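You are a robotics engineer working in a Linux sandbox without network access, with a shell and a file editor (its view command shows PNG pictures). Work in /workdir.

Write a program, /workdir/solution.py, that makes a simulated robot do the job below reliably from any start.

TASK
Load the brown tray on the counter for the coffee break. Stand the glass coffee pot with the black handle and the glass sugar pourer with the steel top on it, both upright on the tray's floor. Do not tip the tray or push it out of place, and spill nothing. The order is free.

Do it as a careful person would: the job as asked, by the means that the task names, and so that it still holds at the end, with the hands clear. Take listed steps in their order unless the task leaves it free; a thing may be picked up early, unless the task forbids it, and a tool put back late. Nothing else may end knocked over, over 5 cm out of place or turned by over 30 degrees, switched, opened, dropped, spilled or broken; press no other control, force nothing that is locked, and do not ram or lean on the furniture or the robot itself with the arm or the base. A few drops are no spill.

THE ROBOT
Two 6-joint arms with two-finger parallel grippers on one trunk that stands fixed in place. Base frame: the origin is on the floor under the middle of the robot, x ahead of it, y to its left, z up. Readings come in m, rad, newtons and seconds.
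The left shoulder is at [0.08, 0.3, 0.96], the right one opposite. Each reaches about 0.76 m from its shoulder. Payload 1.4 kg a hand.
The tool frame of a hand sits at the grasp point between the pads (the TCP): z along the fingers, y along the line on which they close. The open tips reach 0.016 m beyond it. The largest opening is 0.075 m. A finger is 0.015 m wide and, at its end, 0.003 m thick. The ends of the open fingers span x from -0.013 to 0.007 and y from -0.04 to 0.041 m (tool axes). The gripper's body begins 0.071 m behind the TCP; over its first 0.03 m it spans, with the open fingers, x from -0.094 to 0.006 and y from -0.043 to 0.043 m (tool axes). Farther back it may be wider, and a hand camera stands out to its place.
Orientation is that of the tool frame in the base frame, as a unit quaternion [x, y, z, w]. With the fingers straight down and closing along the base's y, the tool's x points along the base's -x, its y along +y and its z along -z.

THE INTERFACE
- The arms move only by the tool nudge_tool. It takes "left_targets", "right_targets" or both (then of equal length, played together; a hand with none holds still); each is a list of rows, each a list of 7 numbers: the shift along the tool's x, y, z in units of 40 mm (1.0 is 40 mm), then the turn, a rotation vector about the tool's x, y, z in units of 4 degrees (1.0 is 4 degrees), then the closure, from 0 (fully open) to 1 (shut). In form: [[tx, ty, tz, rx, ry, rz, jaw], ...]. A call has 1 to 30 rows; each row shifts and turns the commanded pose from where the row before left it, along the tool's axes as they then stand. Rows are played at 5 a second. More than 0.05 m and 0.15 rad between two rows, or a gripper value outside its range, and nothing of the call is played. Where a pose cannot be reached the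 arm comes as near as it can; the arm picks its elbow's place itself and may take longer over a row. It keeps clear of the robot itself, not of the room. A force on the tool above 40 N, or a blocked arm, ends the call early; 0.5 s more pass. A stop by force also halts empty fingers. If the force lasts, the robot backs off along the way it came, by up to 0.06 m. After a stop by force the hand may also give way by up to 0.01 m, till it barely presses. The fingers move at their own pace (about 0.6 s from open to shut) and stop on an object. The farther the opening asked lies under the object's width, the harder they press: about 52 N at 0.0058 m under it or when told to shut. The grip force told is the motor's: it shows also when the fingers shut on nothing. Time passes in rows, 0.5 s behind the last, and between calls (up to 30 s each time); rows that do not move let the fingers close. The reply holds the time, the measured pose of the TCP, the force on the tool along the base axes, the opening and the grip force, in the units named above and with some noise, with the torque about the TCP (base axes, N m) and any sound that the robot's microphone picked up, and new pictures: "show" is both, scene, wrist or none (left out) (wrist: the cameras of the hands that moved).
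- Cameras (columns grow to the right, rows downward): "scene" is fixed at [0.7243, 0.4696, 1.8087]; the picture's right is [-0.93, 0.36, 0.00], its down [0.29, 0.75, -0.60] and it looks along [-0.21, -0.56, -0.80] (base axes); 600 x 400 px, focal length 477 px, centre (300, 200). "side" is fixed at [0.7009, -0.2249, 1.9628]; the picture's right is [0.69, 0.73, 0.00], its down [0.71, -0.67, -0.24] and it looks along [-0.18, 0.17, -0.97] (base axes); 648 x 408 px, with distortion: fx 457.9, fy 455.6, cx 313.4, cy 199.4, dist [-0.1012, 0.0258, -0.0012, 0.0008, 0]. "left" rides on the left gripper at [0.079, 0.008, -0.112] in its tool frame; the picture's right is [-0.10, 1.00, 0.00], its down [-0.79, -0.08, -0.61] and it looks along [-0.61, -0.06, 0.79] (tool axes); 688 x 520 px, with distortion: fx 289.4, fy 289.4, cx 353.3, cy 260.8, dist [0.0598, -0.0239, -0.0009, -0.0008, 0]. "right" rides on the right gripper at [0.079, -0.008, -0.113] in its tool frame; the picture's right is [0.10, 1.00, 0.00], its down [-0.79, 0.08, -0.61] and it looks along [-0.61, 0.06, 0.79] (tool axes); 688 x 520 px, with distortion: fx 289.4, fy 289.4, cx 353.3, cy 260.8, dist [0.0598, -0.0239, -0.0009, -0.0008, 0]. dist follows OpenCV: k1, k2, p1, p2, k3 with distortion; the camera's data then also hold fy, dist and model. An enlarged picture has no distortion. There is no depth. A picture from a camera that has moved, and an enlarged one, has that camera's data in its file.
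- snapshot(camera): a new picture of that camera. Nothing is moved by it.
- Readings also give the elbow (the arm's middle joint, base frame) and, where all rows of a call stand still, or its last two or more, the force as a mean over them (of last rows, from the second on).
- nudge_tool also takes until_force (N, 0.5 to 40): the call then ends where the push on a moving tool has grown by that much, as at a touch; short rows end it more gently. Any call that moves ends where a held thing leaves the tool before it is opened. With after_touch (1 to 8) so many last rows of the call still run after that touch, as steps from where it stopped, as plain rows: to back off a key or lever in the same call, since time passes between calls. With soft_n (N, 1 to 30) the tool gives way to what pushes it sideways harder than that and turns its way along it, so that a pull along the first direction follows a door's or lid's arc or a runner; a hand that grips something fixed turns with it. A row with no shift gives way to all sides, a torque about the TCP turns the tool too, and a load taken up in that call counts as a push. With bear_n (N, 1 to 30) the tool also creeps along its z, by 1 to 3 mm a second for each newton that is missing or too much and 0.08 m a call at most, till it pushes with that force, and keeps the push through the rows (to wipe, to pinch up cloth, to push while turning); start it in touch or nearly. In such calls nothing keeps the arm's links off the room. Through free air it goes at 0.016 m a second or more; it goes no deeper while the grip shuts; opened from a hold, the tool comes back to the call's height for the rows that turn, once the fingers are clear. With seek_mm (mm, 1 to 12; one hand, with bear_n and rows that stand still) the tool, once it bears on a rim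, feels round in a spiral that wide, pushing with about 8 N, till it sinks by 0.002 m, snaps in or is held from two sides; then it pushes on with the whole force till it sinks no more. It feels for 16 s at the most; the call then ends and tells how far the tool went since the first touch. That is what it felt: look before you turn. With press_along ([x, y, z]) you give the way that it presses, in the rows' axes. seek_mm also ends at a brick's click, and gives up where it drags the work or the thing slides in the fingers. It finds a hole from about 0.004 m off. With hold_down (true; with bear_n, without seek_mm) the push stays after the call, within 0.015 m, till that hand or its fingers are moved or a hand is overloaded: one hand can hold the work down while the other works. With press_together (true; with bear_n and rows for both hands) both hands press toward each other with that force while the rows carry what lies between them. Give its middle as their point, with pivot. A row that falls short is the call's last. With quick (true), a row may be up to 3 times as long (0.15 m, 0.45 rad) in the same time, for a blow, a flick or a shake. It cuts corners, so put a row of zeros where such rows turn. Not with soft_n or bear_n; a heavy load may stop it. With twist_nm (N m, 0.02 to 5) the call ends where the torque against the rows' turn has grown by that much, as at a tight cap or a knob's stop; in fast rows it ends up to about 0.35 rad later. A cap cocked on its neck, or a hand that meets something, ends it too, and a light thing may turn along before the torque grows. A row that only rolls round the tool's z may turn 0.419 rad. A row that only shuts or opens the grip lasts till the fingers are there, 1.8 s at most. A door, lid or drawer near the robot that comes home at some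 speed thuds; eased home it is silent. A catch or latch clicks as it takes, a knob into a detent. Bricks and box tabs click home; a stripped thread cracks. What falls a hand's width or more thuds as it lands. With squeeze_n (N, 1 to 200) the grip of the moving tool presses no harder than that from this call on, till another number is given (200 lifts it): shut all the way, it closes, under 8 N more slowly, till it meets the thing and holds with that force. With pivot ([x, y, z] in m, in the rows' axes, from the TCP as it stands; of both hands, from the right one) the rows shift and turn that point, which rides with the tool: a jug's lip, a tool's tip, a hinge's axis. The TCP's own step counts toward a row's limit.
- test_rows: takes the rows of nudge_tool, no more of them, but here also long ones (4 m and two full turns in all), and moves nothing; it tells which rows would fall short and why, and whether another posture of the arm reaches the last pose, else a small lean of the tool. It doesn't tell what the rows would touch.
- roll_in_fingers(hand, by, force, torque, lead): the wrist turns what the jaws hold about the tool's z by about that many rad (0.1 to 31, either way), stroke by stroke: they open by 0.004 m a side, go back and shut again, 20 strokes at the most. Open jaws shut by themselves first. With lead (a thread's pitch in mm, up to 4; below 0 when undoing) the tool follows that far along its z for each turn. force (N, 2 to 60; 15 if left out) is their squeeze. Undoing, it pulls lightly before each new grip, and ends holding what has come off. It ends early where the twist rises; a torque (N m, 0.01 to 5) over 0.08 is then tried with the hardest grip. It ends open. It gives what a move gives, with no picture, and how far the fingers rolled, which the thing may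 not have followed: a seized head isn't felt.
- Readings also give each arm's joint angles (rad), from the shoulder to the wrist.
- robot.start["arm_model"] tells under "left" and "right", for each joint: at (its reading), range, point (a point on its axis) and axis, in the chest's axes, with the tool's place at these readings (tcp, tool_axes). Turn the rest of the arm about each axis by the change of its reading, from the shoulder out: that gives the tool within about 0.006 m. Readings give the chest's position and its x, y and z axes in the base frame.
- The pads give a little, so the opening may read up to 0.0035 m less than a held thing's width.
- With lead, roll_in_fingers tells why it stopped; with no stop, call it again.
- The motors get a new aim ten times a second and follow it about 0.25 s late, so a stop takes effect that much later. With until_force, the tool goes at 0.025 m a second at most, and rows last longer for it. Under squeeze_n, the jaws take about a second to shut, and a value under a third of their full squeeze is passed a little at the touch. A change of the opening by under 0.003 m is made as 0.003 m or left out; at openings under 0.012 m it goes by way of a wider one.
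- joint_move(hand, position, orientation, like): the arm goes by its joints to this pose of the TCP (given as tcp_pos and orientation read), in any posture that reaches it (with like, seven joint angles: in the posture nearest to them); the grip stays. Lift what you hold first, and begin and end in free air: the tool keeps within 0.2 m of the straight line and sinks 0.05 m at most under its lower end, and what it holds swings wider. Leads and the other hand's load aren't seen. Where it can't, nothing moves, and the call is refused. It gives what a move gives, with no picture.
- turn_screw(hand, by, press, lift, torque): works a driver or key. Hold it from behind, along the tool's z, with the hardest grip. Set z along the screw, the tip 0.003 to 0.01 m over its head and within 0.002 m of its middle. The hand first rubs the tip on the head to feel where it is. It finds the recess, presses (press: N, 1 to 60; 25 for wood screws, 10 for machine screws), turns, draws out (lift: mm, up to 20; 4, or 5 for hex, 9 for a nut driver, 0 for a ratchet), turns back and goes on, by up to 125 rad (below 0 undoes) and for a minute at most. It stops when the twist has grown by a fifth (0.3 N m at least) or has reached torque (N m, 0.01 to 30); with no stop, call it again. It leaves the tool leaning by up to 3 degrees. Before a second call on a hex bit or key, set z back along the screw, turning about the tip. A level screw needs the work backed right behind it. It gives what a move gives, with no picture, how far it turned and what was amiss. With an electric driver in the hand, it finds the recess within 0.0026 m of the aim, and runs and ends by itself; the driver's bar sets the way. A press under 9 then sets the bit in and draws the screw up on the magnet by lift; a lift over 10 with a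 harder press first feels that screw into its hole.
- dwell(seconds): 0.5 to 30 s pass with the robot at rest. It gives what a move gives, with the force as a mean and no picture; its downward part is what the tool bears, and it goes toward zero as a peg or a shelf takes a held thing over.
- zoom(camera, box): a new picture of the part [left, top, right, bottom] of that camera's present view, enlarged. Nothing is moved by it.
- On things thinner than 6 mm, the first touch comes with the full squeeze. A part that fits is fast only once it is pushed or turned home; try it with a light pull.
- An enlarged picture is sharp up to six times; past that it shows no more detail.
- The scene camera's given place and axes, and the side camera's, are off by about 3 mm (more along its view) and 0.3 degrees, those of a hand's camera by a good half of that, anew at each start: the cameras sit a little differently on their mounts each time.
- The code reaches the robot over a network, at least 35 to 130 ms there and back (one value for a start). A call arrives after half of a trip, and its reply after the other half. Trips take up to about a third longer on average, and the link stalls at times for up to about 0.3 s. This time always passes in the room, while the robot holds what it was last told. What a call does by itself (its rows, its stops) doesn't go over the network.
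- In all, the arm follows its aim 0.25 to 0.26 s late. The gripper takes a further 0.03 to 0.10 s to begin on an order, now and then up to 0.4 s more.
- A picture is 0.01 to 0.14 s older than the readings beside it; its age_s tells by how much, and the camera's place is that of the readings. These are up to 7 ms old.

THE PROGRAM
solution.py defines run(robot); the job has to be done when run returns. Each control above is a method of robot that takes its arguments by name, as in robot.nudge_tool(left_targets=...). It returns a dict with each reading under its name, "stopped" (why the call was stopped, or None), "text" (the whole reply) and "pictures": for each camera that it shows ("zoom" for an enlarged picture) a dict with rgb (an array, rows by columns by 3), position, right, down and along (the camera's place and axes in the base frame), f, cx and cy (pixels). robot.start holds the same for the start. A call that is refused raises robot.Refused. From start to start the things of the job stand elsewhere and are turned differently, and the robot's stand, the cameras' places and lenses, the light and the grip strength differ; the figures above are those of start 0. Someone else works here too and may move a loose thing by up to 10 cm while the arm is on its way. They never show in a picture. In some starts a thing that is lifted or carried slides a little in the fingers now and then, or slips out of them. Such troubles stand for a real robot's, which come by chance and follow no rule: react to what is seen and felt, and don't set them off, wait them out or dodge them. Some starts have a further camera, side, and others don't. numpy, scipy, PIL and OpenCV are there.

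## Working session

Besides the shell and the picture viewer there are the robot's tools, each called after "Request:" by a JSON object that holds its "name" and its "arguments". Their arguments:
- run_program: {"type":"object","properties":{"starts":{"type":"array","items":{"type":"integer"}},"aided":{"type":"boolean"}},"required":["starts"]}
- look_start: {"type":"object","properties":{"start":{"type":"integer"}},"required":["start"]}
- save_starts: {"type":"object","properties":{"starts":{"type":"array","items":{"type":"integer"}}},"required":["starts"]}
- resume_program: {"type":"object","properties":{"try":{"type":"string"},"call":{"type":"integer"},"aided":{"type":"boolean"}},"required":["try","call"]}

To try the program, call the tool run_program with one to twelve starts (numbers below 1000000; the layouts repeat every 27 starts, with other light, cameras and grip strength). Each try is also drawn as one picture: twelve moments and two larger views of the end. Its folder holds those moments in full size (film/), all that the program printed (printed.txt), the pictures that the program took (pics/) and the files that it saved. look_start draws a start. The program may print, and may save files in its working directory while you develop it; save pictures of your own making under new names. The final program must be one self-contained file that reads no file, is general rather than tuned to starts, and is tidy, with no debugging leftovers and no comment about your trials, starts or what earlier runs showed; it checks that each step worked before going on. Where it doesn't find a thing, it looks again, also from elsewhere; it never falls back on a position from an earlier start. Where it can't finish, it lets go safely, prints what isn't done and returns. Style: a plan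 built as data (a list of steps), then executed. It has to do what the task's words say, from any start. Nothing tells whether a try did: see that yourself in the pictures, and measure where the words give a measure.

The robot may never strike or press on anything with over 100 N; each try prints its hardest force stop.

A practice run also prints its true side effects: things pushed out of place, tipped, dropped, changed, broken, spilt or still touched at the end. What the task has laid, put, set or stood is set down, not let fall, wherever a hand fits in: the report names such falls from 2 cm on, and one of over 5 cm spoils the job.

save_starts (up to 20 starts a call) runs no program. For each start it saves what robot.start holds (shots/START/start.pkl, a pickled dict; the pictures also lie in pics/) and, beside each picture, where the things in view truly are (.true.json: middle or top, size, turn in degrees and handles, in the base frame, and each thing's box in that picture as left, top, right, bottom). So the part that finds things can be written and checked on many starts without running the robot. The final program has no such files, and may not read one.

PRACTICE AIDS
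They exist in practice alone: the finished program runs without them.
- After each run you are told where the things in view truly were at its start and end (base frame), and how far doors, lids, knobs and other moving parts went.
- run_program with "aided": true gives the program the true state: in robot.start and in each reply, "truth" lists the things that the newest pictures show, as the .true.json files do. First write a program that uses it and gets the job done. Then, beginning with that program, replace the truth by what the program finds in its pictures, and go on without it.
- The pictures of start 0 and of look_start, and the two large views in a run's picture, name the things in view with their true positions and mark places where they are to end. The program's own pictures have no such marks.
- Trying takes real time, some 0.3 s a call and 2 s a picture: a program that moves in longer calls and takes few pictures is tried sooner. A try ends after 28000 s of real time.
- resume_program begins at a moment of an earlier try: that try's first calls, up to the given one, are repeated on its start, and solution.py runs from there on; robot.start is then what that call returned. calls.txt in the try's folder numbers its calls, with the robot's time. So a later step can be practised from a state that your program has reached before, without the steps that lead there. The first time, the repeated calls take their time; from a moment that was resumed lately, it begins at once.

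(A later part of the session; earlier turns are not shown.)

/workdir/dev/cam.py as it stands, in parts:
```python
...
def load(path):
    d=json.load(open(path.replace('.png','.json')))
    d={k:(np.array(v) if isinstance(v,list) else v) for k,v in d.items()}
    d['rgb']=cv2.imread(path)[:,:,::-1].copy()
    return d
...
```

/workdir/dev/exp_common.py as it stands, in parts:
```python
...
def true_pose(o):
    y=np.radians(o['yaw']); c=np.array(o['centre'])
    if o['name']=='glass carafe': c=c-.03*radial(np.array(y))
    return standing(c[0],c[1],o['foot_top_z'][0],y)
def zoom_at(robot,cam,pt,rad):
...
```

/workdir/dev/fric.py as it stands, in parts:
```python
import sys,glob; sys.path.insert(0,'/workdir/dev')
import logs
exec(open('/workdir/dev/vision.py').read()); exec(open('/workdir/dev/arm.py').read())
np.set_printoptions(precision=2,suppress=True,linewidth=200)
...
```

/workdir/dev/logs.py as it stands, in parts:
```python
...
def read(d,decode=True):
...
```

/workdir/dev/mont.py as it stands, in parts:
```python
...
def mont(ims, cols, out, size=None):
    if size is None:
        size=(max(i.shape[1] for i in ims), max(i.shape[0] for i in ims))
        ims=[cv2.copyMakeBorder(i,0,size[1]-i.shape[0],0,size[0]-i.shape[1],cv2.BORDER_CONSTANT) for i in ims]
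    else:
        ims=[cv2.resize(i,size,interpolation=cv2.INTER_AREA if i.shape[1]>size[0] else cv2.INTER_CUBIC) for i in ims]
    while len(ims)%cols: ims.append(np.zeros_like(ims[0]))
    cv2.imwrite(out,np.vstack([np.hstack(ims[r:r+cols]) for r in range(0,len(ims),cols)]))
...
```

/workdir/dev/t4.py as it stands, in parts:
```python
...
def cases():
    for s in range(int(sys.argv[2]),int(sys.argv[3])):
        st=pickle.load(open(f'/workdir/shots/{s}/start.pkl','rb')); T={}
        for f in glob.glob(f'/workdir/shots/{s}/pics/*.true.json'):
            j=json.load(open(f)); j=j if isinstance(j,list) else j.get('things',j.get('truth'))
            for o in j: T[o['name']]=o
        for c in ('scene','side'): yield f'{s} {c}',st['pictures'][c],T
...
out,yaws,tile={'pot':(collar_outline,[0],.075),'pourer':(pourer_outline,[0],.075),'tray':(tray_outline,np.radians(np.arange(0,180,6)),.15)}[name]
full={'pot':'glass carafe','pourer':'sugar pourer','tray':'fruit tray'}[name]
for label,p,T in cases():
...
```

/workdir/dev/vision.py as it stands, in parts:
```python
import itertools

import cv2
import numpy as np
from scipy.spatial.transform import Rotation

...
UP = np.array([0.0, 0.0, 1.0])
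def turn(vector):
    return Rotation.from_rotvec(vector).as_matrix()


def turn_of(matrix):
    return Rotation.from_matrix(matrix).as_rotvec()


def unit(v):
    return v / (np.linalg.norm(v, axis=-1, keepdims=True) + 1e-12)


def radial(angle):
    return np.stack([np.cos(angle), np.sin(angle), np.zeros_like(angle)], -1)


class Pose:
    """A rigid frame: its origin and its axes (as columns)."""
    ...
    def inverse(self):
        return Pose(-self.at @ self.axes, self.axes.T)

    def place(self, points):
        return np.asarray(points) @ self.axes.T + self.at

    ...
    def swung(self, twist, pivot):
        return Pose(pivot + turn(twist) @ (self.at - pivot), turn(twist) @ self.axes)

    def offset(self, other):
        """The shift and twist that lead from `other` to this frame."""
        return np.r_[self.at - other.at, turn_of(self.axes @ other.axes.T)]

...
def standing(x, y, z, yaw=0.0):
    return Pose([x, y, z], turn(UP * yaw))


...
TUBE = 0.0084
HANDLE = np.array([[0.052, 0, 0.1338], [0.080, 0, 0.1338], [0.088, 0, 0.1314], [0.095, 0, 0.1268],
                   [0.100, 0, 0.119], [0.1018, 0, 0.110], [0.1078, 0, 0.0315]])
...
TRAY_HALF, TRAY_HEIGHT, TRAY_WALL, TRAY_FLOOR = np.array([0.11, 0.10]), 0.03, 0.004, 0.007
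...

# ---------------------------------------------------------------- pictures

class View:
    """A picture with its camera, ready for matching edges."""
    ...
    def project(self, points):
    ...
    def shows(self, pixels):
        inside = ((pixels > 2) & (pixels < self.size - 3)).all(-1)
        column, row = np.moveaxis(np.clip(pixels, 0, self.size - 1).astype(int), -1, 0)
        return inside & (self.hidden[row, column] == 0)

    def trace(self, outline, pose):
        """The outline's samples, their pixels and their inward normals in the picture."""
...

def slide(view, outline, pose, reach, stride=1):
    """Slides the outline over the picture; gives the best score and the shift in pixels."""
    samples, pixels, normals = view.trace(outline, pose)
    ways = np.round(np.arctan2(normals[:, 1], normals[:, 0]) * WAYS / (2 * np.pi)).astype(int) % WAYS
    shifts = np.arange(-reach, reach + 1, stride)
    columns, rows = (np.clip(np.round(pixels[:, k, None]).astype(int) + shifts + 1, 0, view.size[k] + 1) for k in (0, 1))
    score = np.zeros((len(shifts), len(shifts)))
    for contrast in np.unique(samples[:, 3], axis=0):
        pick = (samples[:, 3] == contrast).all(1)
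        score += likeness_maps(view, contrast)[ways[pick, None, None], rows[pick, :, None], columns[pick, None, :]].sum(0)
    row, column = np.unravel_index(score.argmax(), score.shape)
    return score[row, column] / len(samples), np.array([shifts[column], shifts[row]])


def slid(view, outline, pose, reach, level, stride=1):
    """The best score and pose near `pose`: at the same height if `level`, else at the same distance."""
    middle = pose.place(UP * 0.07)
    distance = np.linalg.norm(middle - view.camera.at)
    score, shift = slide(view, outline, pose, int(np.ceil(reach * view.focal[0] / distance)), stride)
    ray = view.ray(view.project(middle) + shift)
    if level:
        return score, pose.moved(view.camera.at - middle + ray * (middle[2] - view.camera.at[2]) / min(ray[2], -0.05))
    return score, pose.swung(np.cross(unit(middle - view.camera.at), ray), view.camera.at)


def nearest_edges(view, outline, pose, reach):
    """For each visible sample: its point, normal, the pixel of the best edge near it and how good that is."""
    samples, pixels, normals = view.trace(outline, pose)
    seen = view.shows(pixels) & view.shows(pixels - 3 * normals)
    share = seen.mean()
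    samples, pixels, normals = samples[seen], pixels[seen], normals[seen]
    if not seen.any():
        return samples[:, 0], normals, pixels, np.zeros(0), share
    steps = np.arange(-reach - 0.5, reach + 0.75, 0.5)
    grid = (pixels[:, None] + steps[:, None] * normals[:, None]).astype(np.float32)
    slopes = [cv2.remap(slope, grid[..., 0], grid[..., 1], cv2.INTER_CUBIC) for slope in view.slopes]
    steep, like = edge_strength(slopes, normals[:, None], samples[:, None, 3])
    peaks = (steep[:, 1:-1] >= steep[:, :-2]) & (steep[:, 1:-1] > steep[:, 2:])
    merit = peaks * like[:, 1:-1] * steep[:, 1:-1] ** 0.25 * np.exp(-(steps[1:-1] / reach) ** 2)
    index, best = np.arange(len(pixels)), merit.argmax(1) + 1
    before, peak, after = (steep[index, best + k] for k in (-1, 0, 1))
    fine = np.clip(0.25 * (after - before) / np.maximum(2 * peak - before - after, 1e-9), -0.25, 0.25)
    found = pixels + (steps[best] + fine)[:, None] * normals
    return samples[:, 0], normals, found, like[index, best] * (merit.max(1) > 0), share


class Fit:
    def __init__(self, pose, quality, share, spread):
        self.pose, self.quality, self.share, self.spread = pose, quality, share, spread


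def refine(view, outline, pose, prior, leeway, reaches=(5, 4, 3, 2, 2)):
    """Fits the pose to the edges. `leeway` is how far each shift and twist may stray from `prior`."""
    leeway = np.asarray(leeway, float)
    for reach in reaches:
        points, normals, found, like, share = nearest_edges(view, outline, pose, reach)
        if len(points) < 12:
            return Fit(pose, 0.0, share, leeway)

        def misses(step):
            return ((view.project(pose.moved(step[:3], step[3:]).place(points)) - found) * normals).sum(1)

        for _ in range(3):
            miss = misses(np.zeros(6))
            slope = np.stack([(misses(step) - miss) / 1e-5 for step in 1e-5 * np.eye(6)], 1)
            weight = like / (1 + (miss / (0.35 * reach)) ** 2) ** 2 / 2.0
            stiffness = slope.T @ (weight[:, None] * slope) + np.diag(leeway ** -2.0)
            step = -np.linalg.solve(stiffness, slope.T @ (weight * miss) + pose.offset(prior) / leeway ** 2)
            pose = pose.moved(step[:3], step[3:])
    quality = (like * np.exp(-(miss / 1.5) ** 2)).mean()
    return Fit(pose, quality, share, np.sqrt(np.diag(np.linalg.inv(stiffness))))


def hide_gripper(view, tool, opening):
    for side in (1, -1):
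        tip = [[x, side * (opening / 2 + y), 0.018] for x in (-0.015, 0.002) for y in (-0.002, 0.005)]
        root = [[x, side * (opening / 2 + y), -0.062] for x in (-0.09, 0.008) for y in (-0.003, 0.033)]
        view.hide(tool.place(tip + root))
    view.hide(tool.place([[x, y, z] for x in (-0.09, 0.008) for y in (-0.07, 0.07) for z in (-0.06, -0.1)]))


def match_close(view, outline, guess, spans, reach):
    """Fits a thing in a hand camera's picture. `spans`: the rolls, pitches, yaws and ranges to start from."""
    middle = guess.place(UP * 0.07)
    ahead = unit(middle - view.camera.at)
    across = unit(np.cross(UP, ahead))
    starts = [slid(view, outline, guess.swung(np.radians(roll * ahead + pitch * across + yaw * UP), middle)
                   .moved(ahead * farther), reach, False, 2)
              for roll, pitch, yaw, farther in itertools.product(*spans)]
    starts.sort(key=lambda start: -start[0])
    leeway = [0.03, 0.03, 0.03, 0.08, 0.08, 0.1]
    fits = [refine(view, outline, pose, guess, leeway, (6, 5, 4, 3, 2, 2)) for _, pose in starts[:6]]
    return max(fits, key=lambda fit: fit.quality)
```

```bash
cd /workdir/dev; cp vision.py vision_old.py; cp arm.py arm_old.py
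python3 - <<'E'
s=open('vision.py').read()
s=s.replace('''import itertools

import cv2''','''import itertools
from collections import namedtuple
from dataclasses import dataclass

import cv2''')
old=s[s.index('def slid(view'):s.index('def nearest_edges')]
new='''def middle_of(view, outline, pose):
    return pose.place(outline(pose.inverse().place(view.camera.at))[:, 0].mean(0))


def slid(view, outline, pose, reach, level, stride=2):
    """The best score and pose near `pose`: at the same height if `level`, else at the same distance."""
    samples, pixels, normals = view.trace(outline, pose)
    middle = pose.place(samples[:, 0].mean(0))
    distance = np.linalg.norm(middle - view.camera.at)
    score, shift = slide(view, samples[:, 3], pixels, normals, int(reach * view.focal[0] / distance) + 1, stride)
    ray = view.ray(view.project(middle) + shift)
    if level:
        return score, pose.moved(view.camera.at - middle + ray * (middle[2] - view.camera.at[2]) / min(ray[2], -0.05))
    return score, pose.swung(np.cross(unit(middle - view.camera.at), ray), view.camera.at)


'''
s=s.replace(old,new)
s=s.replace('''def slide(view, outline, pose, reach, stride=1):
    """Slides the outline over the picture; gives the best score and the shift in pixels."""
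    samples, pixels, normals = view.trace(outline, pose)
''','''def slide(view, contrasts, pixels, normals, reach, stride):
    """Slides edge samples over the picture; gives the best score and the shift in pixels."""
''').replace('''    for contrast in np.unique(samples[:, 3], axis=0):
        pick = (samples[:, 3] == contrast).all(1)''','''    for contrast in np.unique(contrasts, axis=0):
        pick = (contrasts == contrast).all(1)''').replace("score[row, column] / len(samples)","score[row, column] / len(pixels)")
s=s.replace('''class Fit:
    def __init__(self, pose, quality, share, spread):
        self.pose, self.quality, self.share, self.spread = pose, quality, share, spread
''','''Fit = namedtuple("Fit", "pose quality")
''').replace("return Fit(pose, 0.0, share, leeway)","return Fit(pose, 0.0)").replace('''    quality = (like * np.exp(-(miss / 1.5) ** 2)).mean()
    return Fit(pose, quality, share, np.sqrt(np.diag(np.linalg.inv(stiffness))))''','''    return Fit(pose, (like * np.exp(-(miss / 1.5) ** 2)).mean())''')
s=s.replace("    share = seen.mean()\n","").replace("np.zeros(0), share","np.zeros(0)").replace("(merit.max(1) > 0), share","(merit.max(1) > 0)").replace("points, normals, found, like, share = nearest","points, normals, found, like = nearest")
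s=s.replace(".moved(ahead * farther), reach, False, 2)",".moved(ahead * farther), reach, False)")
s+='''

def match_standing(view, outline, guess, turns, reach):
    """Fits an upright thing, as high as `guess`, in a picture taken from afar."""
    starts = [slid(view, outline, guess.moved(0, UP * yaw), reach, True) for yaw in turns]
    starts.sort(key=lambda start: -start[0])
    leeway = [0.02, 0.02, 0.02, 0.02, 0.02, 0.1]
    pose, quality = max((refine(view, outline, pose, pose, leeway) for _, pose in starts[:3]), key=lambda fit: fit.quality)
    ray = middle_of(view, outline, pose) - view.camera.at
    return Fit(pose.moved(ray * (guess.at[2] - pose.at[2]) / ray[2]), quality)


COUNTER = 0.91
WORK_AREA = ((0.53, 0.83), (-0.55, 0.45))


def sweep(view, outline, turns, tile):
    """The likeliest places of a thing on the counter, best first."""
    grid = (np.arange(low + tile / 2, high + tile / 2, tile) for low, high in WORK_AREA)
    found = [slid(view, outline, standing(x, y, COUNTER, yaw), 0.7 * tile, True, 1)
             for x, y, yaw in itertools.product(*grid, turns)]
    places = []
    for _, pose in sorted(found, key=lambda item: -item[0]):
        if all(np.linalg.norm(pose.at - other.at) > 0.03 for other in places):
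            places.append(pose)
    return places
'''
open('vision.py','w').write(s)
E
cat > arm.py <<'E'


# ---------------------------------------------------------------- arms

STIFFNESS = np.array([80.0, 80.0, 80.0, 20.0, 20.0, 20.0])
FRICTION = np.radians([0.2, 0.4, 0.45, 0.38, 0.24, 0.22])


class Setback(Exception):
    """A step did not turn out as planned."""


def tool_axes(heading, tilt):
    """Fingers pointing along `heading`, raised by `tilt` degrees from straight down, closing level."""
    return turn(np.multiply.outer(heading, UP)) @ turn([0, -np.radians(tilt), 0]) @ np.diag([-1.0, 1.0, -1.0])


class Arm:
    """One arm. `read` is what its motors tell, `skew` leads from there to where the tool truly is."""

    def __init__(self, robot, side):
        self.robot, self.side = robot, side
        model = robot.start["arm_model"][side]
        chest = Pose(robot.start["chest position"], np.transpose(robot.start["chest axes"]))
        self.used = np.linalg.norm(model["axis"], axis=1) > 0.5
        self.rest, self.limits, points, axes = (np.array(model[k])[self.used] for k in ("at", "range", "point", "axis"))
        self.points, self.joint_axes = chest.place(points), unit(axes @ chest.axes.T)
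        self.rest_tool = chest @ Pose(model["tcp"], np.transpose(model["tool_axes"]))
        self.skew, self.jaw = standing(0, 0, 0), 0.0
        self.weight, self.centre, self.bias = 0.0, np.zeros(3), np.zeros(6)
        self.take(robot.start)
        self.aim = self.read

    def take(self, reply):
        value = {key[len(self.side) + 1:]: item for key, item in reply.items() if key.startswith(self.side + "_")}
        self.read = Pose(value["tcp_pos"], Rotation.from_quat(value["orientation"]).as_matrix())
        self.angles = self.solve(self.read, np.array(value["joint angles"])[self.used])
        self.opening, self.stopped = value["width"], reply.get("stopped")

    @property
    def pose(self):
        return self.read @ self.skew

    def forward(self, angles):
        """The tool's pose and the Jacobian at these angles."""
        frame, places, axes = standing(0, 0, 0), [], []
        for point, axis, spin in zip(self.points, self.joint_axes, turn(self.joint_axes * (angles - self.rest)[:, None])):
            places.append(frame.place(point))
            axes.append(frame.axes @ axis)
            frame = frame @ Pose(point - spin @ point, spin)
        tool = frame @ self.rest_tool
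        return tool, np.vstack([np.cross(axes, tool.at - places).T, np.transpose(axes)])

    def solve(self, goal, angles):
        """The joint angles, near `angles`, that bring the tool closest to `goal`."""
        weights = np.repeat([1.0, 0.2], 3)
        for _ in range(40):
            tool, jacobian = self.forward(angles)
            miss, jacobian = goal.offset(tool) * weights, jacobian * weights[:, None]
            if np.linalg.norm(miss) < 2e-5:
                break
            step = jacobian.T @ np.linalg.solve(jacobian @ jacobian.T + 1e-4 * np.eye(6), miss)
            angles = np.clip(angles + step * min(1, 0.4 / np.abs(step).max()), *self.limits.T)
        return angles

    def spare_reach(self, at, axes):
        """How much farther the elbow could stretch, for one or many poses of the tool."""
        base, shoulder, elbow, wrist, swivel, flange = self.points
        along = self.rest_tool.axes[:, 2]
        swivel = flange + along * ((swivel - flange) @ along)
        centre = at + axes @ self.rest_tool.inverse().place(swivel)
        out = unit((centre - base) * [1, 1, 0])
        link = unit(out * (axes[..., 2] * out).sum(-1, keepdims=True) + UP * axes[..., 2])
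        root = base * [1, 1, 0] + out * np.linalg.norm((shoulder - base)[:2]) + UP * shoulder
        span = np.linalg.norm(centre - link * np.linalg.norm(swivel - wrist) - root, axis=-1)
        return np.linalg.norm(elbow - shoulder) + np.linalg.norm(wrist - elbow) - span

    def sag(self, angles):
        """How far each joint gives under each newton in the hand."""
        tool, jacobian = self.forward(angles)
        return jacobian.T @ np.r_[UP, np.cross(tool.axes @ self.centre, UP)] / STIFFNESS

    def angles_for(self, goal):
        return self.solve(goal @ self.skew.inverse(), self.angles)

    def aim_for(self, goal):
        """The command that brings the tool to `goal` against load and friction."""
        angles = self.angles_for(goal)
        lead = self.weight * self.sag(angles) + self.bias + FRICTION * np.tanh((angles - self.angles) / 0.003)
        return self.forward(angles + lead)[0]

    def play(self, aims, pace, rest=0):
        """Moves the command through `aims`, by at most `pace` a row, easing in and out."""
        knots = [self.aim, *aims]
        legs = [b.offset(a) for a, b in zip(knots, knots[1:])]
        run = np.r_[0, np.cumsum([max(np.linalg.norm(leg[:3]), 0.35 * np.linalg.norm(leg[3:]), 1e-6) for leg in legs])]
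        count = int(np.ceil(1.3 * run[-1] / pace))
        share = np.arange(1, count + 1) / count
        rows = []
        for at in run[-1] * (share - 0.3 * np.sin(2 * np.pi * share) / (2 * np.pi)):
            index = min(np.searchsorted(run, at), len(legs)) - 1
            step = legs[index] * (at - run[index]) / (run[index + 1] - run[index])
            aim = knots[index].moved(step[:3], step[3:])
            local = self.aim.inverse() @ aim
            rows.append([*(local.at / 0.04).tolist(), *(np.degrees(turn_of(local.axes)) / 4).tolist(), self.jaw])
            self.aim = aim
        rows += [[0.0] * 6 + [self.jaw]] * rest
        for first in range(0, len(rows), 30):
            self.take(self.robot.nudge_tool(**{self.side + "_targets": rows[first:first + 30]}))
            if self.stopped:
                self.aim = self.read
                raise Setback(self.stopped)

    def move(self, goal, pace, within=None):
        """Goes to `goal`; learns from what is left over, and takes that out till it is `within` so much."""
        for _ in range(4 if within else 1):
            self.play([self.aim_for(goal)], pace)
            short = np.clip(self.angles_for(goal) - self.angles, -0.03, 0.03)
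            if self.weight:
                sag = self.sag(self.angles)
                more = short @ sag / (sag @ sag)
                self.weight, short = max(self.weight + more, 0.1), short - more * sag
            self.bias = np.clip(self.bias + 0.7 * short, -0.012, 0.012)
            miss = goal.offset(self.pose)
            if within and max(np.linalg.norm(miss[:3]), 0.15 * np.linalg.norm(miss[3:])) < within:
                break

    def grip(self, jaw):
        self.jaw = jaw
        self.play([self.aim], 1.0, rest=2)

    def view(self):
        view = View(self.robot.snapshot(camera=self.side)["pictures"][self.side], 1.2)
        hide_gripper(view, self.read, self.opening)
        view.camera = self.pose @ self.read.inverse() @ view.camera
        return view
E
cat > job.py <<'E'


# ---------------------------------------------------------------- things

@dataclass(eq=False)
class Thing:
    name: str
    outline: object          # its edges, as seen from a place
    height: float
    size: float              # radius of a ball that holds it
    turns: object            # the turns that make it look different
    sweep: tuple             # outline, turns and tile for a search of the whole counter
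    sure: float              # a fit this good needs no second search
    discs: tuple = ()        # its footprint: (place along its x, radius), the body first
    grips: tuple = ()        # (distance from its axis, height, tilt of the fingers), the best first
    width: float = 0.0       # between the fingers
    weight: float = 0.0
    pose: Pose = None
    arm: Arm = None
    grip: tuple = None
    spot: Pose = None        # where it is to stand
    held: Pose = None        # its pose in the tool's frame
    loaded: bool = False

    @property
    def round(self):
        return len(self.turns) == 1

    def tool_at(self, pose):
        distance, height, tilt = self.grip
        return pose @ Pose([distance, 0, height], tool_axes(np.pi, tilt))


def make_things():
    tray_turns = np.radians(np.arange(-90, 90, 3))
    tray = Thing("tray", tray_outline, TRAY_HEIGHT, 0.15, tray_turns, (tray_outline, tray_turns[::2], 0.15), 0.5)
    pot = Thing("coffee pot", pot_outline, 0.143, 0.12, np.radians(np.arange(-180, 180, 5)), (collar_outline, [0], 0.075),
                0.45, ((0, 0.0585), (0.08, TUBE), (HANDLE[-1, 0], TUBE)), ((0.078, 0.127, 75),), 2 * TUBE, 4.5)
    pourer = Thing("sugar pourer", pourer_outline, 0.135, 0.07, [0], (pourer_outline, [0], 0.075),
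                   0.42, ((0, 0.034),), ((0, 0.08, 62), (0, 0.097, 70), (0, 0.115, 78)), 0.058, 3.0)
    return tray, pot, pourer


# ---------------------------------------------------------------- choosing places
# A place is a row of x, y and yaw. Each gap that it leaves costs the more, the narrower it is.

CARRY_HEIGHT = TRAY_HEIGHT + 0.017
HAND_DISCS = ((0.0, 0.045), (0.03, 0.058), (0.06, 0.07), (0.11, 0.05), (0.15, 0.05))


def place_of(pose):
    return np.array([[*pose.at[:2], pose.yaw]])


def wrapped(angle):
    return (angle + np.pi) % (2 * np.pi) - np.pi


def tightness(gap):
    return np.exp(np.minimum(-gap / 0.008, 30))


def disc_at(places, along):
    return places[:, :2] + along * radial(places[:, 2])[:, :2]


def wall_gaps(tray, points, radius):
    """From discs to the inner faces of the tray's two nearer walls."""
    return TRAY_HALF - TRAY_WALL - radius - np.abs((points - tray.at[:2]) @ tray.axes[:2, :2])


def crowding(thing, grip, places, other, other_places):
    """The cost of a held thing and its hand at each of `places`, beside `other` at each of `other_places`."""
    discs = [*thing.discs, *((grip[0] + along, radius) for along, radius in HAND_DISCS)]
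    gaps = [cdist(disc_at(places, along), disc_at(other_places, other_along)) - radius - other_radius
            for (along, radius), (other_along, other_radius) in itertools.product(discs, other.discs)]
    return tightness(np.min(gaps, axis=0))


def strain(thing, grip, places):
    """The cost of stretching the arm and bending its wrist to hold a thing high over each of `places`."""
    distance, height, tilt = grip
    give = thing.weight / 4.5
    at = np.c_[disc_at(places, distance), np.full(len(places), COUNTER + height + CARRY_HEIGHT + 0.05 * give)]
    spare = thing.arm.spare_reach(at, tool_axes(places[:, 2] + np.pi, tilt + 8 * give))
    bend = wrapped(places[:, 2] - np.arctan2(*(thing.arm.points[0] - at).T[1::-1]))
    return tightness(spare - 0.004) + 0.05 * bend ** 2 + 0.1 * thing.grips.index(grip)


def yaws_for(thing, xy):
    """Turns of a thing at `xy` that point its grip roughly at its arm."""
    return np.arctan2(*(thing.arm.points[0, :2] - xy)[::-1]) + np.radians(np.arange(-32, 33, 8))


def spots(thing, grip, tray):
    """The places for a thing in the tray, and their costs."""
    room = TRAY_HALF - TRAY_WALL - thing.discs[0][1] - 0.006
    grid = np.array(list(itertools.product(*(np.linspace(-half, half, int(half / 0.003)) for half in room))))
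    places = np.array([[*xy, yaw] for xy in tray.at[:2] + grid @ tray.axes[:2, :2].T for yaw in yaws_for(thing, tray.at[:2])])
    cost = tightness(wall_gaps(tray, places[:, :2], thing.discs[0][1])).sum(1) + strain(thing, grip, places)
    if not thing.round:
        along, radius = thing.discs[-1]
        inside = wall_gaps(tray, disc_at(places, along), radius).min(1)
        cost += tightness(np.maximum(inside, -inside - TRAY_WALL - 2 * radius)) + 0.25 * (inside < 0)
    return places, cost


def best_spot(thing, grip, start, tray, other):
    """The cost and place in the tray that suit a thing coming from `start`, with room left for `other`."""
    places, cost = spots(thing, grip, tray)
    way = np.c_[places[:, :2] - start[:, :2], wrapped(places[:, 2] - start[:, 2])]
    cost += 0.5 * np.linalg.norm(way[:, :2], axis=1)
    cost += np.max([crowding(thing, grip, start + share * way, other, place_of(other.pose))[:, 0]
                    for share in np.linspace(0.125, 1, 8)], axis=0)
    keep = cost.argsort()[:600]
    places, cost = places[keep], cost[keep]
    if not other.loaded:
        pairs = []
        for other_grip in other.grips:
            theirs, their_cost = spots(other, other_grip, tray)
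            their_cost += 0.5 * np.linalg.norm(theirs[:, :2] - other.pose.at[:2], axis=1)
            keep = their_cost.argsort()[:1500]
            pairs.append((their_cost[keep, None] + crowding(other, other_grip, theirs[keep], thing, places)).min(0))
        cost += np.min(pairs, axis=0)
    return cost.min(), places[cost.argmin()]


# ---------------------------------------------------------------- the job

FAIR = 0.33
FAR_SPANS = ([-5, -2.5, 0, 2.5, 5], [-4, 0, 4], [-4, 0, 4], [-0.018, -0.009, 0, 0.009, 0.018])
NEAR_SPANS = ([0], [-5, -2.5, 0, 2.5, 5], [0], [-0.005, 0, 0.005])


class Job:
    def __init__(self, robot):
        self.robot = robot
        self.arms = [Arm(robot, side) for side in ("left", "right")]
        self.cameras = {name: View(picture) for name, picture in robot.start["pictures"].items() if name in ("scene", "side")}
        self.tray, *self.things = make_things()

    def other(self, thing):
        return next(other for other in self.things if other is not thing)

    def level(self, at):
        """The height of what lies under a place."""
        inside = self.tray.pose is not None and wall_gaps(self.tray.pose, at[:2], 0).min() > 0
        return COUNTER + TRAY_FLOOR * inside

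    # ------------------------------------------------------------ seeing

    def sight(self, thing, guess, reach=0.025):
        """Fits a thing near `guess` in enlarged pictures of the fixed cameras, and merges the fits."""
        fits, middle = [], guess.place(UP * thing.height / 2)
        for name, view in self.cameras.items():
            centre = view.project(middle)
            half = view.focal[0] * (thing.size + reach) / np.linalg.norm(middle - view.camera.at)
            if view.shows(centre):
                box = np.clip([centre - half, centre + half], 0, view.size).astype(int).ravel().tolist()
                close = View(self.robot.zoom(camera=name, box=box)["pictures"]["zoom"], 1.5)
                fits.append(match_standing(close, thing.outline, guess, thing.turns, reach))
        best = max(fits, key=lambda fit: fit.quality, default=Fit(guess, 0.0))
        steps = [fit.pose.offset(best.pose) for fit in fits if fit.quality > max(FAIR, 0.6 * best.quality)]
        step = np.mean([step for step in steps if np.linalg.norm(step[:3]) < 0.025 and abs(step[5]) < 0.2] or [np.zeros(6)], axis=0)
        return Fit(best.pose.moved(step[:3], step[3:]), best.quality)

    def sight_standing(self, thing, guess):
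        level = COUNTER if thing is self.tray else self.level(guess.at)
        return self.sight(thing, standing(*guess.at[:2], level, guess.yaw))

    def guesses(self, thing):
        if thing.pose is not None:
            yield thing.pose
        for name in self.cameras:
            yield from sweep(View(self.robot.snapshot(camera=name)["pictures"][name], 1.0), *thing.sweep)[:3]

    def search(self, thing):
        """The best fit of a thing: where it last was, or else anywhere on the counter."""
        best = Fit(thing.pose, 0.0)
        for guess in self.guesses(thing):
            best = max(best, self.sight_standing(thing, guess), key=lambda fit: fit.quality)
            if best.quality > thing.sure:
                break
        return best

    def follow(self, thing):
        """Brings a thing's place up to date if it can be seen; gives how far it has moved, or None."""
        fit = self.search(thing)
        if fit.quality < FAIR:
            return None
        pose = standing(*fit.pose.at, fit.pose.yaw)
        moved = 0.0 if thing.pose is None else np.linalg.norm(pose.at - thing.pose.at)
        thing.pose = pose
        return moved

    def find(self, thing):
        if self.follow(thing) is None:
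            raise Setback(f"the {thing.name} is not to be seen")

    def match(self, thing, guess, spans, reach):
        rolls, pitches, yaws, ranges = spans
        return match_close(thing.arm.view(), thing.outline, guess, (rolls, pitches, [0] if thing.round else yaws, ranges), reach)

    def home_in(self, thing, spans, reach):
        """Sees with the hand's camera where the tool truly is beside the thing."""
        arm, fit = thing.arm, self.match(thing, thing.pose, spans, reach)
        tool = thing.pose @ fit.pose.inverse() @ arm.pose
        if fit.quality < 0.4 or np.linalg.norm(tool.at - arm.pose.at) > reach:
            raise Setback(f"the hand does not see the {thing.name} where it was")
        arm.skew = arm.read.inverse() @ tool

    def check_hold(self, thing):
        """Makes sure that the thing is in the fingers, and sees how it sits there."""
        arm = thing.arm
        if abs(arm.opening - thing.width) > 0.009:
            raise Setback(f"the {thing.name} is not in the fingers")
        fit = self.match(thing, arm.pose @ thing.held, NEAR_SPANS, 0.02)
        if fit.quality < 0.45:
            fit = max(fit, self.match(thing, arm.pose @ thing.held, FAR_SPANS, 0.05), key=lambda fit: fit.quality)
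        if fit.quality > 0.38:
            thing.held = arm.pose.inverse() @ fit.pose
        arm.centre = thing.held.place(UP * thing.height / 2)

    # ------------------------------------------------------------ moving

    def park(self, arm):
        side = arm.points[0, 1]
        arm.move(Pose([0.35, side, COUNTER + 0.13], tool_axes(0.0, 65)), 0.03)

    def bring(self, thing, pose, pace, within=None):
        thing.arm.move(pose @ thing.held.inverse(), pace, within)

    # ------------------------------------------------------------ steps

    def raise_hands(self, _):
        for arm in self.arms:
            arm.move(Pose([min(arm.pose.at[0], 0.36), arm.pose.at[1], COUNTER + 0.09], arm.pose.axes), 0.03)
            self.park(arm)

    def survey(self, thing):
        for each in (self.tray, *self.things):
            self.find(each)
        for each, arm in zip(sorted(self.things, key=lambda each: -each.pose.at[1]), self.arms):
            each.arm = each.arm or arm
            each.loaded = wall_gaps(self.tray.pose, each.pose.at[:2], each.discs[0][1]).min() > -0.006

    def choose(self, thing):
        """Picks the grip, the side to come from and the place in the tray."""
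        other, options = self.other(thing), []
        yaws = yaws_for(thing, thing.pose.at[:2]) if thing.round else [thing.pose.yaw]
        starts = np.array([[*thing.pose.at[:2], yaw] for yaw in yaws])
        for grip in thing.grips:
            costs = strain(thing, grip, starts) + crowding(thing, grip, starts, other, place_of(other.pose))[:, 0]
            start = starts[[costs.argmin()]]
            cost, spot = best_spot(thing, grip, start, self.tray.pose, other)
            options.append((costs.min() + cost, grip, start[0], spot))
        _, thing.grip, start, spot = min(options, key=lambda option: option[0])
        thing.pose = standing(*thing.pose.at, start[2])
        thing.spot = standing(*spot[:2], COUNTER + TRAY_FLOOR, spot[2])

    def approach(self, thing):
        arm = thing.arm
        for back, rise, spans, reach in ((0.11, 0.015, FAR_SPANS, 0.05), (0.055, 0.0, NEAR_SPANS, 0.02)):
            arm.move(thing.tool_at(thing.pose).moved(back * thing.pose.axes[:, 0] + rise * UP), 0.025, 0.006)
            seen = self.search(thing)
            if seen.quality > thing.sure and np.linalg.norm(seen.pose.at - thing.pose.at) > 0.02:
                raise Setback(f"the {thing.name} has moved")
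            self.home_in(thing, spans, reach)
        for _ in range(2):
            arm.move(thing.tool_at(thing.pose), 0.012, 0.002)
            self.home_in(thing, NEAR_SPANS, 0.02)
            if np.linalg.norm(thing.tool_at(thing.pose).at - arm.pose.at) < 0.003:
                break

    def grasp(self, thing):
        thing.held = thing.arm.pose.inverse() @ thing.pose
        thing.arm.grip(1.0)
        self.check_hold(thing)

    def lift(self, thing):
        arm, up = thing.arm, standing(*thing.pose.at[:2], COUNTER + CARRY_HEIGHT, thing.pose.yaw)
        arm.weight = thing.weight
        arm.play([arm.aim_for(arm.pose.moved(0.003 * UP)), arm.aim_for(up @ thing.held.inverse())], 0.008)
        self.check_hold(thing)
        self.bring(thing, up, 0.006, 0.004)

    def carry(self, thing):
        """Goes over the place in the tray in short legs, upright and just clear of the rim."""
        for _ in range(12):
            now = thing.arm.pose @ thing.held
            way = np.r_[thing.spot.at[:2] - now.at[:2], wrapped(thing.spot.yaw - now.yaw)]
            legs = np.ceil(np.linalg.norm(way[:2]) / 0.075)
            x, y, yaw = place_of(now)[0] + way / legs
            self.bring(thing, standing(x, y, COUNTER + CARRY_HEIGHT, yaw), 0.012, 0.006)
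            self.check_hold(thing)
            if legs == 1:
                return

    def line_up(self, thing):
        """Sees the tray and the held thing in the same cameras, and brings it right over its place."""
        arm, other = thing.arm, self.other(thing)
        moved = [self.follow(each) or 0.0 for each in (self.tray, other) if each is self.tray or each.loaded]
        if max(moved) > 0.008:
            spot = best_spot(thing, thing.grip, place_of(arm.pose @ thing.held), self.tray.pose, other)[1]
            thing.spot = standing(*spot[:2], COUNTER + TRAY_FLOOR, spot[2])
        now = arm.pose @ thing.held
        seen = self.sight(thing, now)
        if seen.quality > FAIR:
            arm.skew = arm.read.inverse() @ arm.pose.moved(seen.pose.at - now.at)
        if np.linalg.norm((arm.pose @ thing.held).at[:2] - thing.spot.at[:2]) > 0.012:
            self.carry(thing)

    def set_down(self, thing):
        arm = thing.arm
        self.bring(thing, thing.spot.moved(0.014 * UP), 0.007, 0.004)
        self.check_hold(thing)
        goal = thing.spot.moved(-0.002 * UP) @ thing.held.inverse()
        touch = arm.aim_for(goal)
        arm.weight = 0.0
        arm.play([touch, arm.aim_for(goal)], 0.006)
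        self.check_hold(thing)
        now = arm.pose @ thing.held
        if now.at[2] - thing.spot.at[2] > 0.014 or now.lean > np.radians(7):
            raise Setback(f"the {thing.name} does not stand flat")

    def let_go(self, thing):
        arm = thing.arm
        if thing.held is not None:
            now = arm.pose @ thing.held
            thing.pose, thing.held = standing(*now.at, now.yaw), None
        arm.weight = 0.0
        arm.grip(0.0)
        arm.move(arm.pose.moved(-0.11 * unit(arm.pose.axes[:, 2] * [1, 1, 0]) + 0.01 * UP), 0.015)
        self.park(arm)

    def confirm(self, thing):
        self.survey(thing)
        if not thing.loaded:
            raise Setback(f"the {thing.name} does not stand in the tray")

    def recover(self, thing):
        """After a setback: sets down what is still held, and clears the hand."""
        if thing.arm is not None:
            self.let_go(thing)


# ---------------------------------------------------------------- the plan

Step = namedtuple("Step", "action thing")
SETBACKS = 10


def make_plan(job):
    plan = [Step(job.raise_hands, None), Step(job.survey, None)]
    for thing in job.things:
        plan += [Step(action, thing) for action in (job.choose, job.approach, job.grasp, job.lift, job.carry,
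                                                    job.line_up, job.set_down, job.let_go, job.confirm)]
    return plan


def run(robot):
    job = Job(robot)
    plan = make_plan(job)
    for attempt in range(SETBACKS):
        try:
            for step in plan[1 if attempt else 0:]:
                if step.thing is None or not step.thing.loaded:
                    step.action(step.thing)
            if all(thing.loaded for thing in job.things):
                print("Both things stand on the tray.")
                return
        except Setback as setback:
            print(f"{step.action.__name__}: {setback}")
            if step.thing is not None:
                job.recover(step.thing)
    print("Not on the tray:", ", ".join(thing.name for thing in job.things if not thing.loaded))
E
sed -i 's/^from scipy.spatial.transform import Rotation/from scipy.spatial.distance import cdist\nfrom scipy.spatial.transform import Rotation/' vision.py
cat > t5.py <<'E'
import sys,glob,time,pickle,json
exec(''.join(open('/workdir/dev/'+f).read() for f in ('vision.py','arm.py','job.py')))
import matplotlib
E
cat > t5.py <<'E'
import sys,glob,time,pickle,json
exec(''.join(open('/workdir/dev/'+f).read() for f in ('vision.py','arm.py','job.py')))
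sys.path.insert(0,'/workdir/dev'); from mont import mont
def true_pose(o):
    y=np.radians(o['yaw']); c=np.array(o['centre'])
    if o['name']=='glass carafe': c=c-.03*radial(np.array(y))
    return standing(c[0],c[1],o['foot_top_z'][0],y)
class R: pass
ims=[]
for s in range(27):
    r=R(); r.start=pickle.load(open(f'/workdir/shots/{s}/start.pkl','rb')); T={}
    for f in glob.glob(f'/workdir/shots/{s}/pics/*.true.json'):
        j=json.load(open(f)); j=j if isinstance(j,list) else j.get('things',j.get('truth'))
        for o in j: T[o['name']]=o
    job=Job(r); pot,pourer=job.things; pot.arm,pourer.arm=job.arms
    for t,n in ((job.tray,'fruit tray'),(pot,'glass carafe'),(pourer,'sugar pourer')): t.pose=true_pose(T[n])
    im=np.full((200,330,3),255,np.uint8); P=lambda p:(int(165-(p[1]-job.tray.pose.at[1])*500),int(80-(p[0]-job.tray.pose.at[0])*500))
    cv2.polylines(im,[np.array([P(job.tray.pose.place([a*.106,b*.096,0])) for a,b in ((1,1),(1,-1),(-1,-1),(-1,1))])],True,(0,60,120),1,16)
    t0=time.time(); txt=''
    for t,c in ((pot,(0,0,0)),(pourer,(200,0,0))):
        job.choose(t)
        for p in (t.pose,t.spot):
            for a,rad in t.discs: cv2.circle(im,P(p.place([a,0,0])),int(rad*500),c,1,16)
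        for a,rad in HAND_DISCS: cv2.circle(im,P(t.spot.place([a+t.grip[0],0,0])),int(rad*500),(200,200,200),1,16)
        tool=t.tool_at(t.spot.moved(UP*.04)); t.arm.weight=t.weight; t.arm.centre=(tool.inverse()@t.spot.moved(UP*.04)).place(UP*.07); a=t.arm.aim_for(tool)
        txt+=' | %s wall %.0f head %.0f spare %.0f elbow %.2f'%(t.grip,1e3*wall_gaps(job.tray.pose,t.spot.at[:2],t.discs[0][1]).min(),np.degrees(wrapped(t.spot.yaw+np.pi)),1e3*t.arm.spare_reach(a.at,a.axes),t.arm.solve(a,t.arm.angles)[2])
        t.pose=t.spot; t.loaded=True
    print(s,txt,'gap %.0f'%(1e3*(np.linalg.norm(pot.pose.at-pourer.pose.at)-.0925)),'%.1fs'%(time.time()-t0))
    cv2.putText(im,str(s),(5,15),0,.5,(0,0,255)); ims.append(im)
mont(ims,5,'/workdir/view/plan.png')
E
python3 t5.py
```

```text
0  | (0.078, 0.127, 75) wall 13 head -9 spare 17 elbow 0.75 | (0, 0.08, 62) wall 13 head 9 spare 53 elbow 1.16 gap 23 0.6s
1  | (0.078, 0.127, 75) wall 6 head -31 spare 73 elbow 1.32 | (0, 0.08, 62) wall 13 head 25 spare 105 elbow 1.54 gap 27 0.4s
2  | (0.078, 0.127, 75) wall 6 head -10 spare 64 elbow 1.25 | (0, 0.08, 62) wall 19 head 23 spare 120 elbow 1.63 gap 23 0.4s
3  | (0.078, 0.127, 75) wall 13 head -22 spare 88 elbow 1.43 | (0, 0.08, 62) wall 13 head 25 spare 81 elbow 1.38 gap 23 0.4s
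4  | (0.078, 0.127, 75) wall 6 head -33 spare 0 elbow 0.28 | (0, 0.08, 62) wall 13 head 8 spare 121 elbow 1.64 gap 22 0.4s
5  | (0.078, 0.127, 75) wall 6 head -19 spare 53 elbow 1.15 | (0, 0.08, 62) wall 19 head 20 spare 125 elbow 1.66 gap 23 0.4s
6  | (0.078, 0.127, 75) wall 13 head -28 spare 76 elbow 1.34 | (0, 0.08, 62) wall 13 head 25 spare 64 elbow 1.25 gap 22 0.4s
7  | (0.078, 0.127, 75) wall 13 head -25 spare 110 elbow 1.57 | (0, 0.08, 62) wall 13 head 31 spare 78 elbow 1.35 gap 23 0.4s
8  | (0.078, 0.127, 75) wall 13 head -5 spare 69 elbow 1.28 | (0, 0.08, 62) wall 13 head 26 spare 85 elbow 1.40 gap 23 0.4s
9  | (0.078, 0.127, 75) wall 13 head -19 spare 90 elbow 1.44 | (0, 0.08, 62) wall 13 head 28 spare 79 elbow 1.36 gap 23 0.4s
10  | (0.078, 0.127, 75) wall 6 head -11 spare 53 elbow 1.15 | (0, 0.08, 62) wall 19 head 21 spare 123 elbow 1.65 gap 23 0.5s
11  | (0.078, 0.127, 75) wall 13 head -12 spare 83 elbow 1.39 | (0, 0.08, 62) wall 13 head 27 spare 87 elbow 1.42 gap 23 0.4s
12  | (0.078, 0.127, 75) wall 13 head -11 spare 95 elbow 1.48 | (0, 0.08, 62) wall 13 head 28 spare 85 elbow 1.40 gap 23 0.4s
13  | (0.078, 0.127, 75) wall 13 head -8 spare 67 elbow 1.27 | (0, 0.08, 62) wall 13 head 24 spare 102 elbow 1.52 gap 23 0.4s
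14  | (0.078, 0.127, 75) wall 6 head -19 spare 132 elbow 1.71 | (0, 0.08, 62) wall 13 head 31 spare 90 elbow 1.44 gap 27 0.4s
15  | (0.078, 0.127, 75) wall 13 head -23 spare 53 elbow 1.16 | (0, 0.08, 62) wall 13 head 13 spare 66 elbow 1.27 gap 23 0.4s
16  | (0.078, 0.127, 75) wall 13 head -21 spare 84 elbow 1.40 | (0, 0.08, 62) wall 13 head 26 spare 86 elbow 1.42 gap 23 0.4s
17  | (0.078, 0.127, 75) wall 13 head -20 spare 80 elbow 1.37 | (0, 0.08, 62) wall 13 head 25 spare 61 elbow 1.22 gap 23 0.4s
18  | (0.078, 0.127, 75) wall 6 head -17 spare 75 elbow 1.33 | (0, 0.08, 62) wall 13 head 14 spare 102 elbow 1.52 gap 27 0.4s
19  | (0.078, 0.127, 75) wall 13 head -4 spare 97 elbow 1.49 | (0, 0.08, 62) wall 13 head 19 spare 62 elbow 1.23 gap 23 0.4s
20  | (0.078, 0.127, 75) wall 13 head -22 spare 88 elbow 1.43 | (0, 0.08, 62) wall 13 head 25 spare 81 elbow 1.38 gap 23 0.4s
21  | (0.078, 0.127, 75) wall 6 head -10 spare 61 elbow 1.22 | (0, 0.08, 62) wall 19 head 22 spare 112 elbow 1.58 gap 23 0.4s
22  | (0.078, 0.127, 75) wall 13 head -6 spare 86 elbow 1.41 | (0, 0.08, 62) wall 13 head 26 spare 98 elbow 1.49 gap 23 0.4s
23  | (0.078, 0.127, 75) wall 13 head -23 spare 56 elbow 1.18 | (0, 0.08, 62) wall 13 head 22 spare 91 elbow 1.44 gap 23 0.4s
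24  | (0.078, 0.127, 75) wall 13 head -24 spare 65 elbow 1.25 | (0, 0.08, 62) wall 13 head 23 spare 101 elbow 1.52 gap 23 0.4s
25  | (0.078, 0.127, 75) wall 6 head -8 spare 58 elbow 1.19 | (0, 0.097, 70) wall 13 head 14 spare 102 elbow 1.52 gap 27 0.5s
26  | (0.078, 0.127, 75) wall 13 head -7 spare 64 elbow 1.25 | (0, 0.08, 62) wall 13 head 25 spare 96 elbow 1.48 gap 23 0.4s
```

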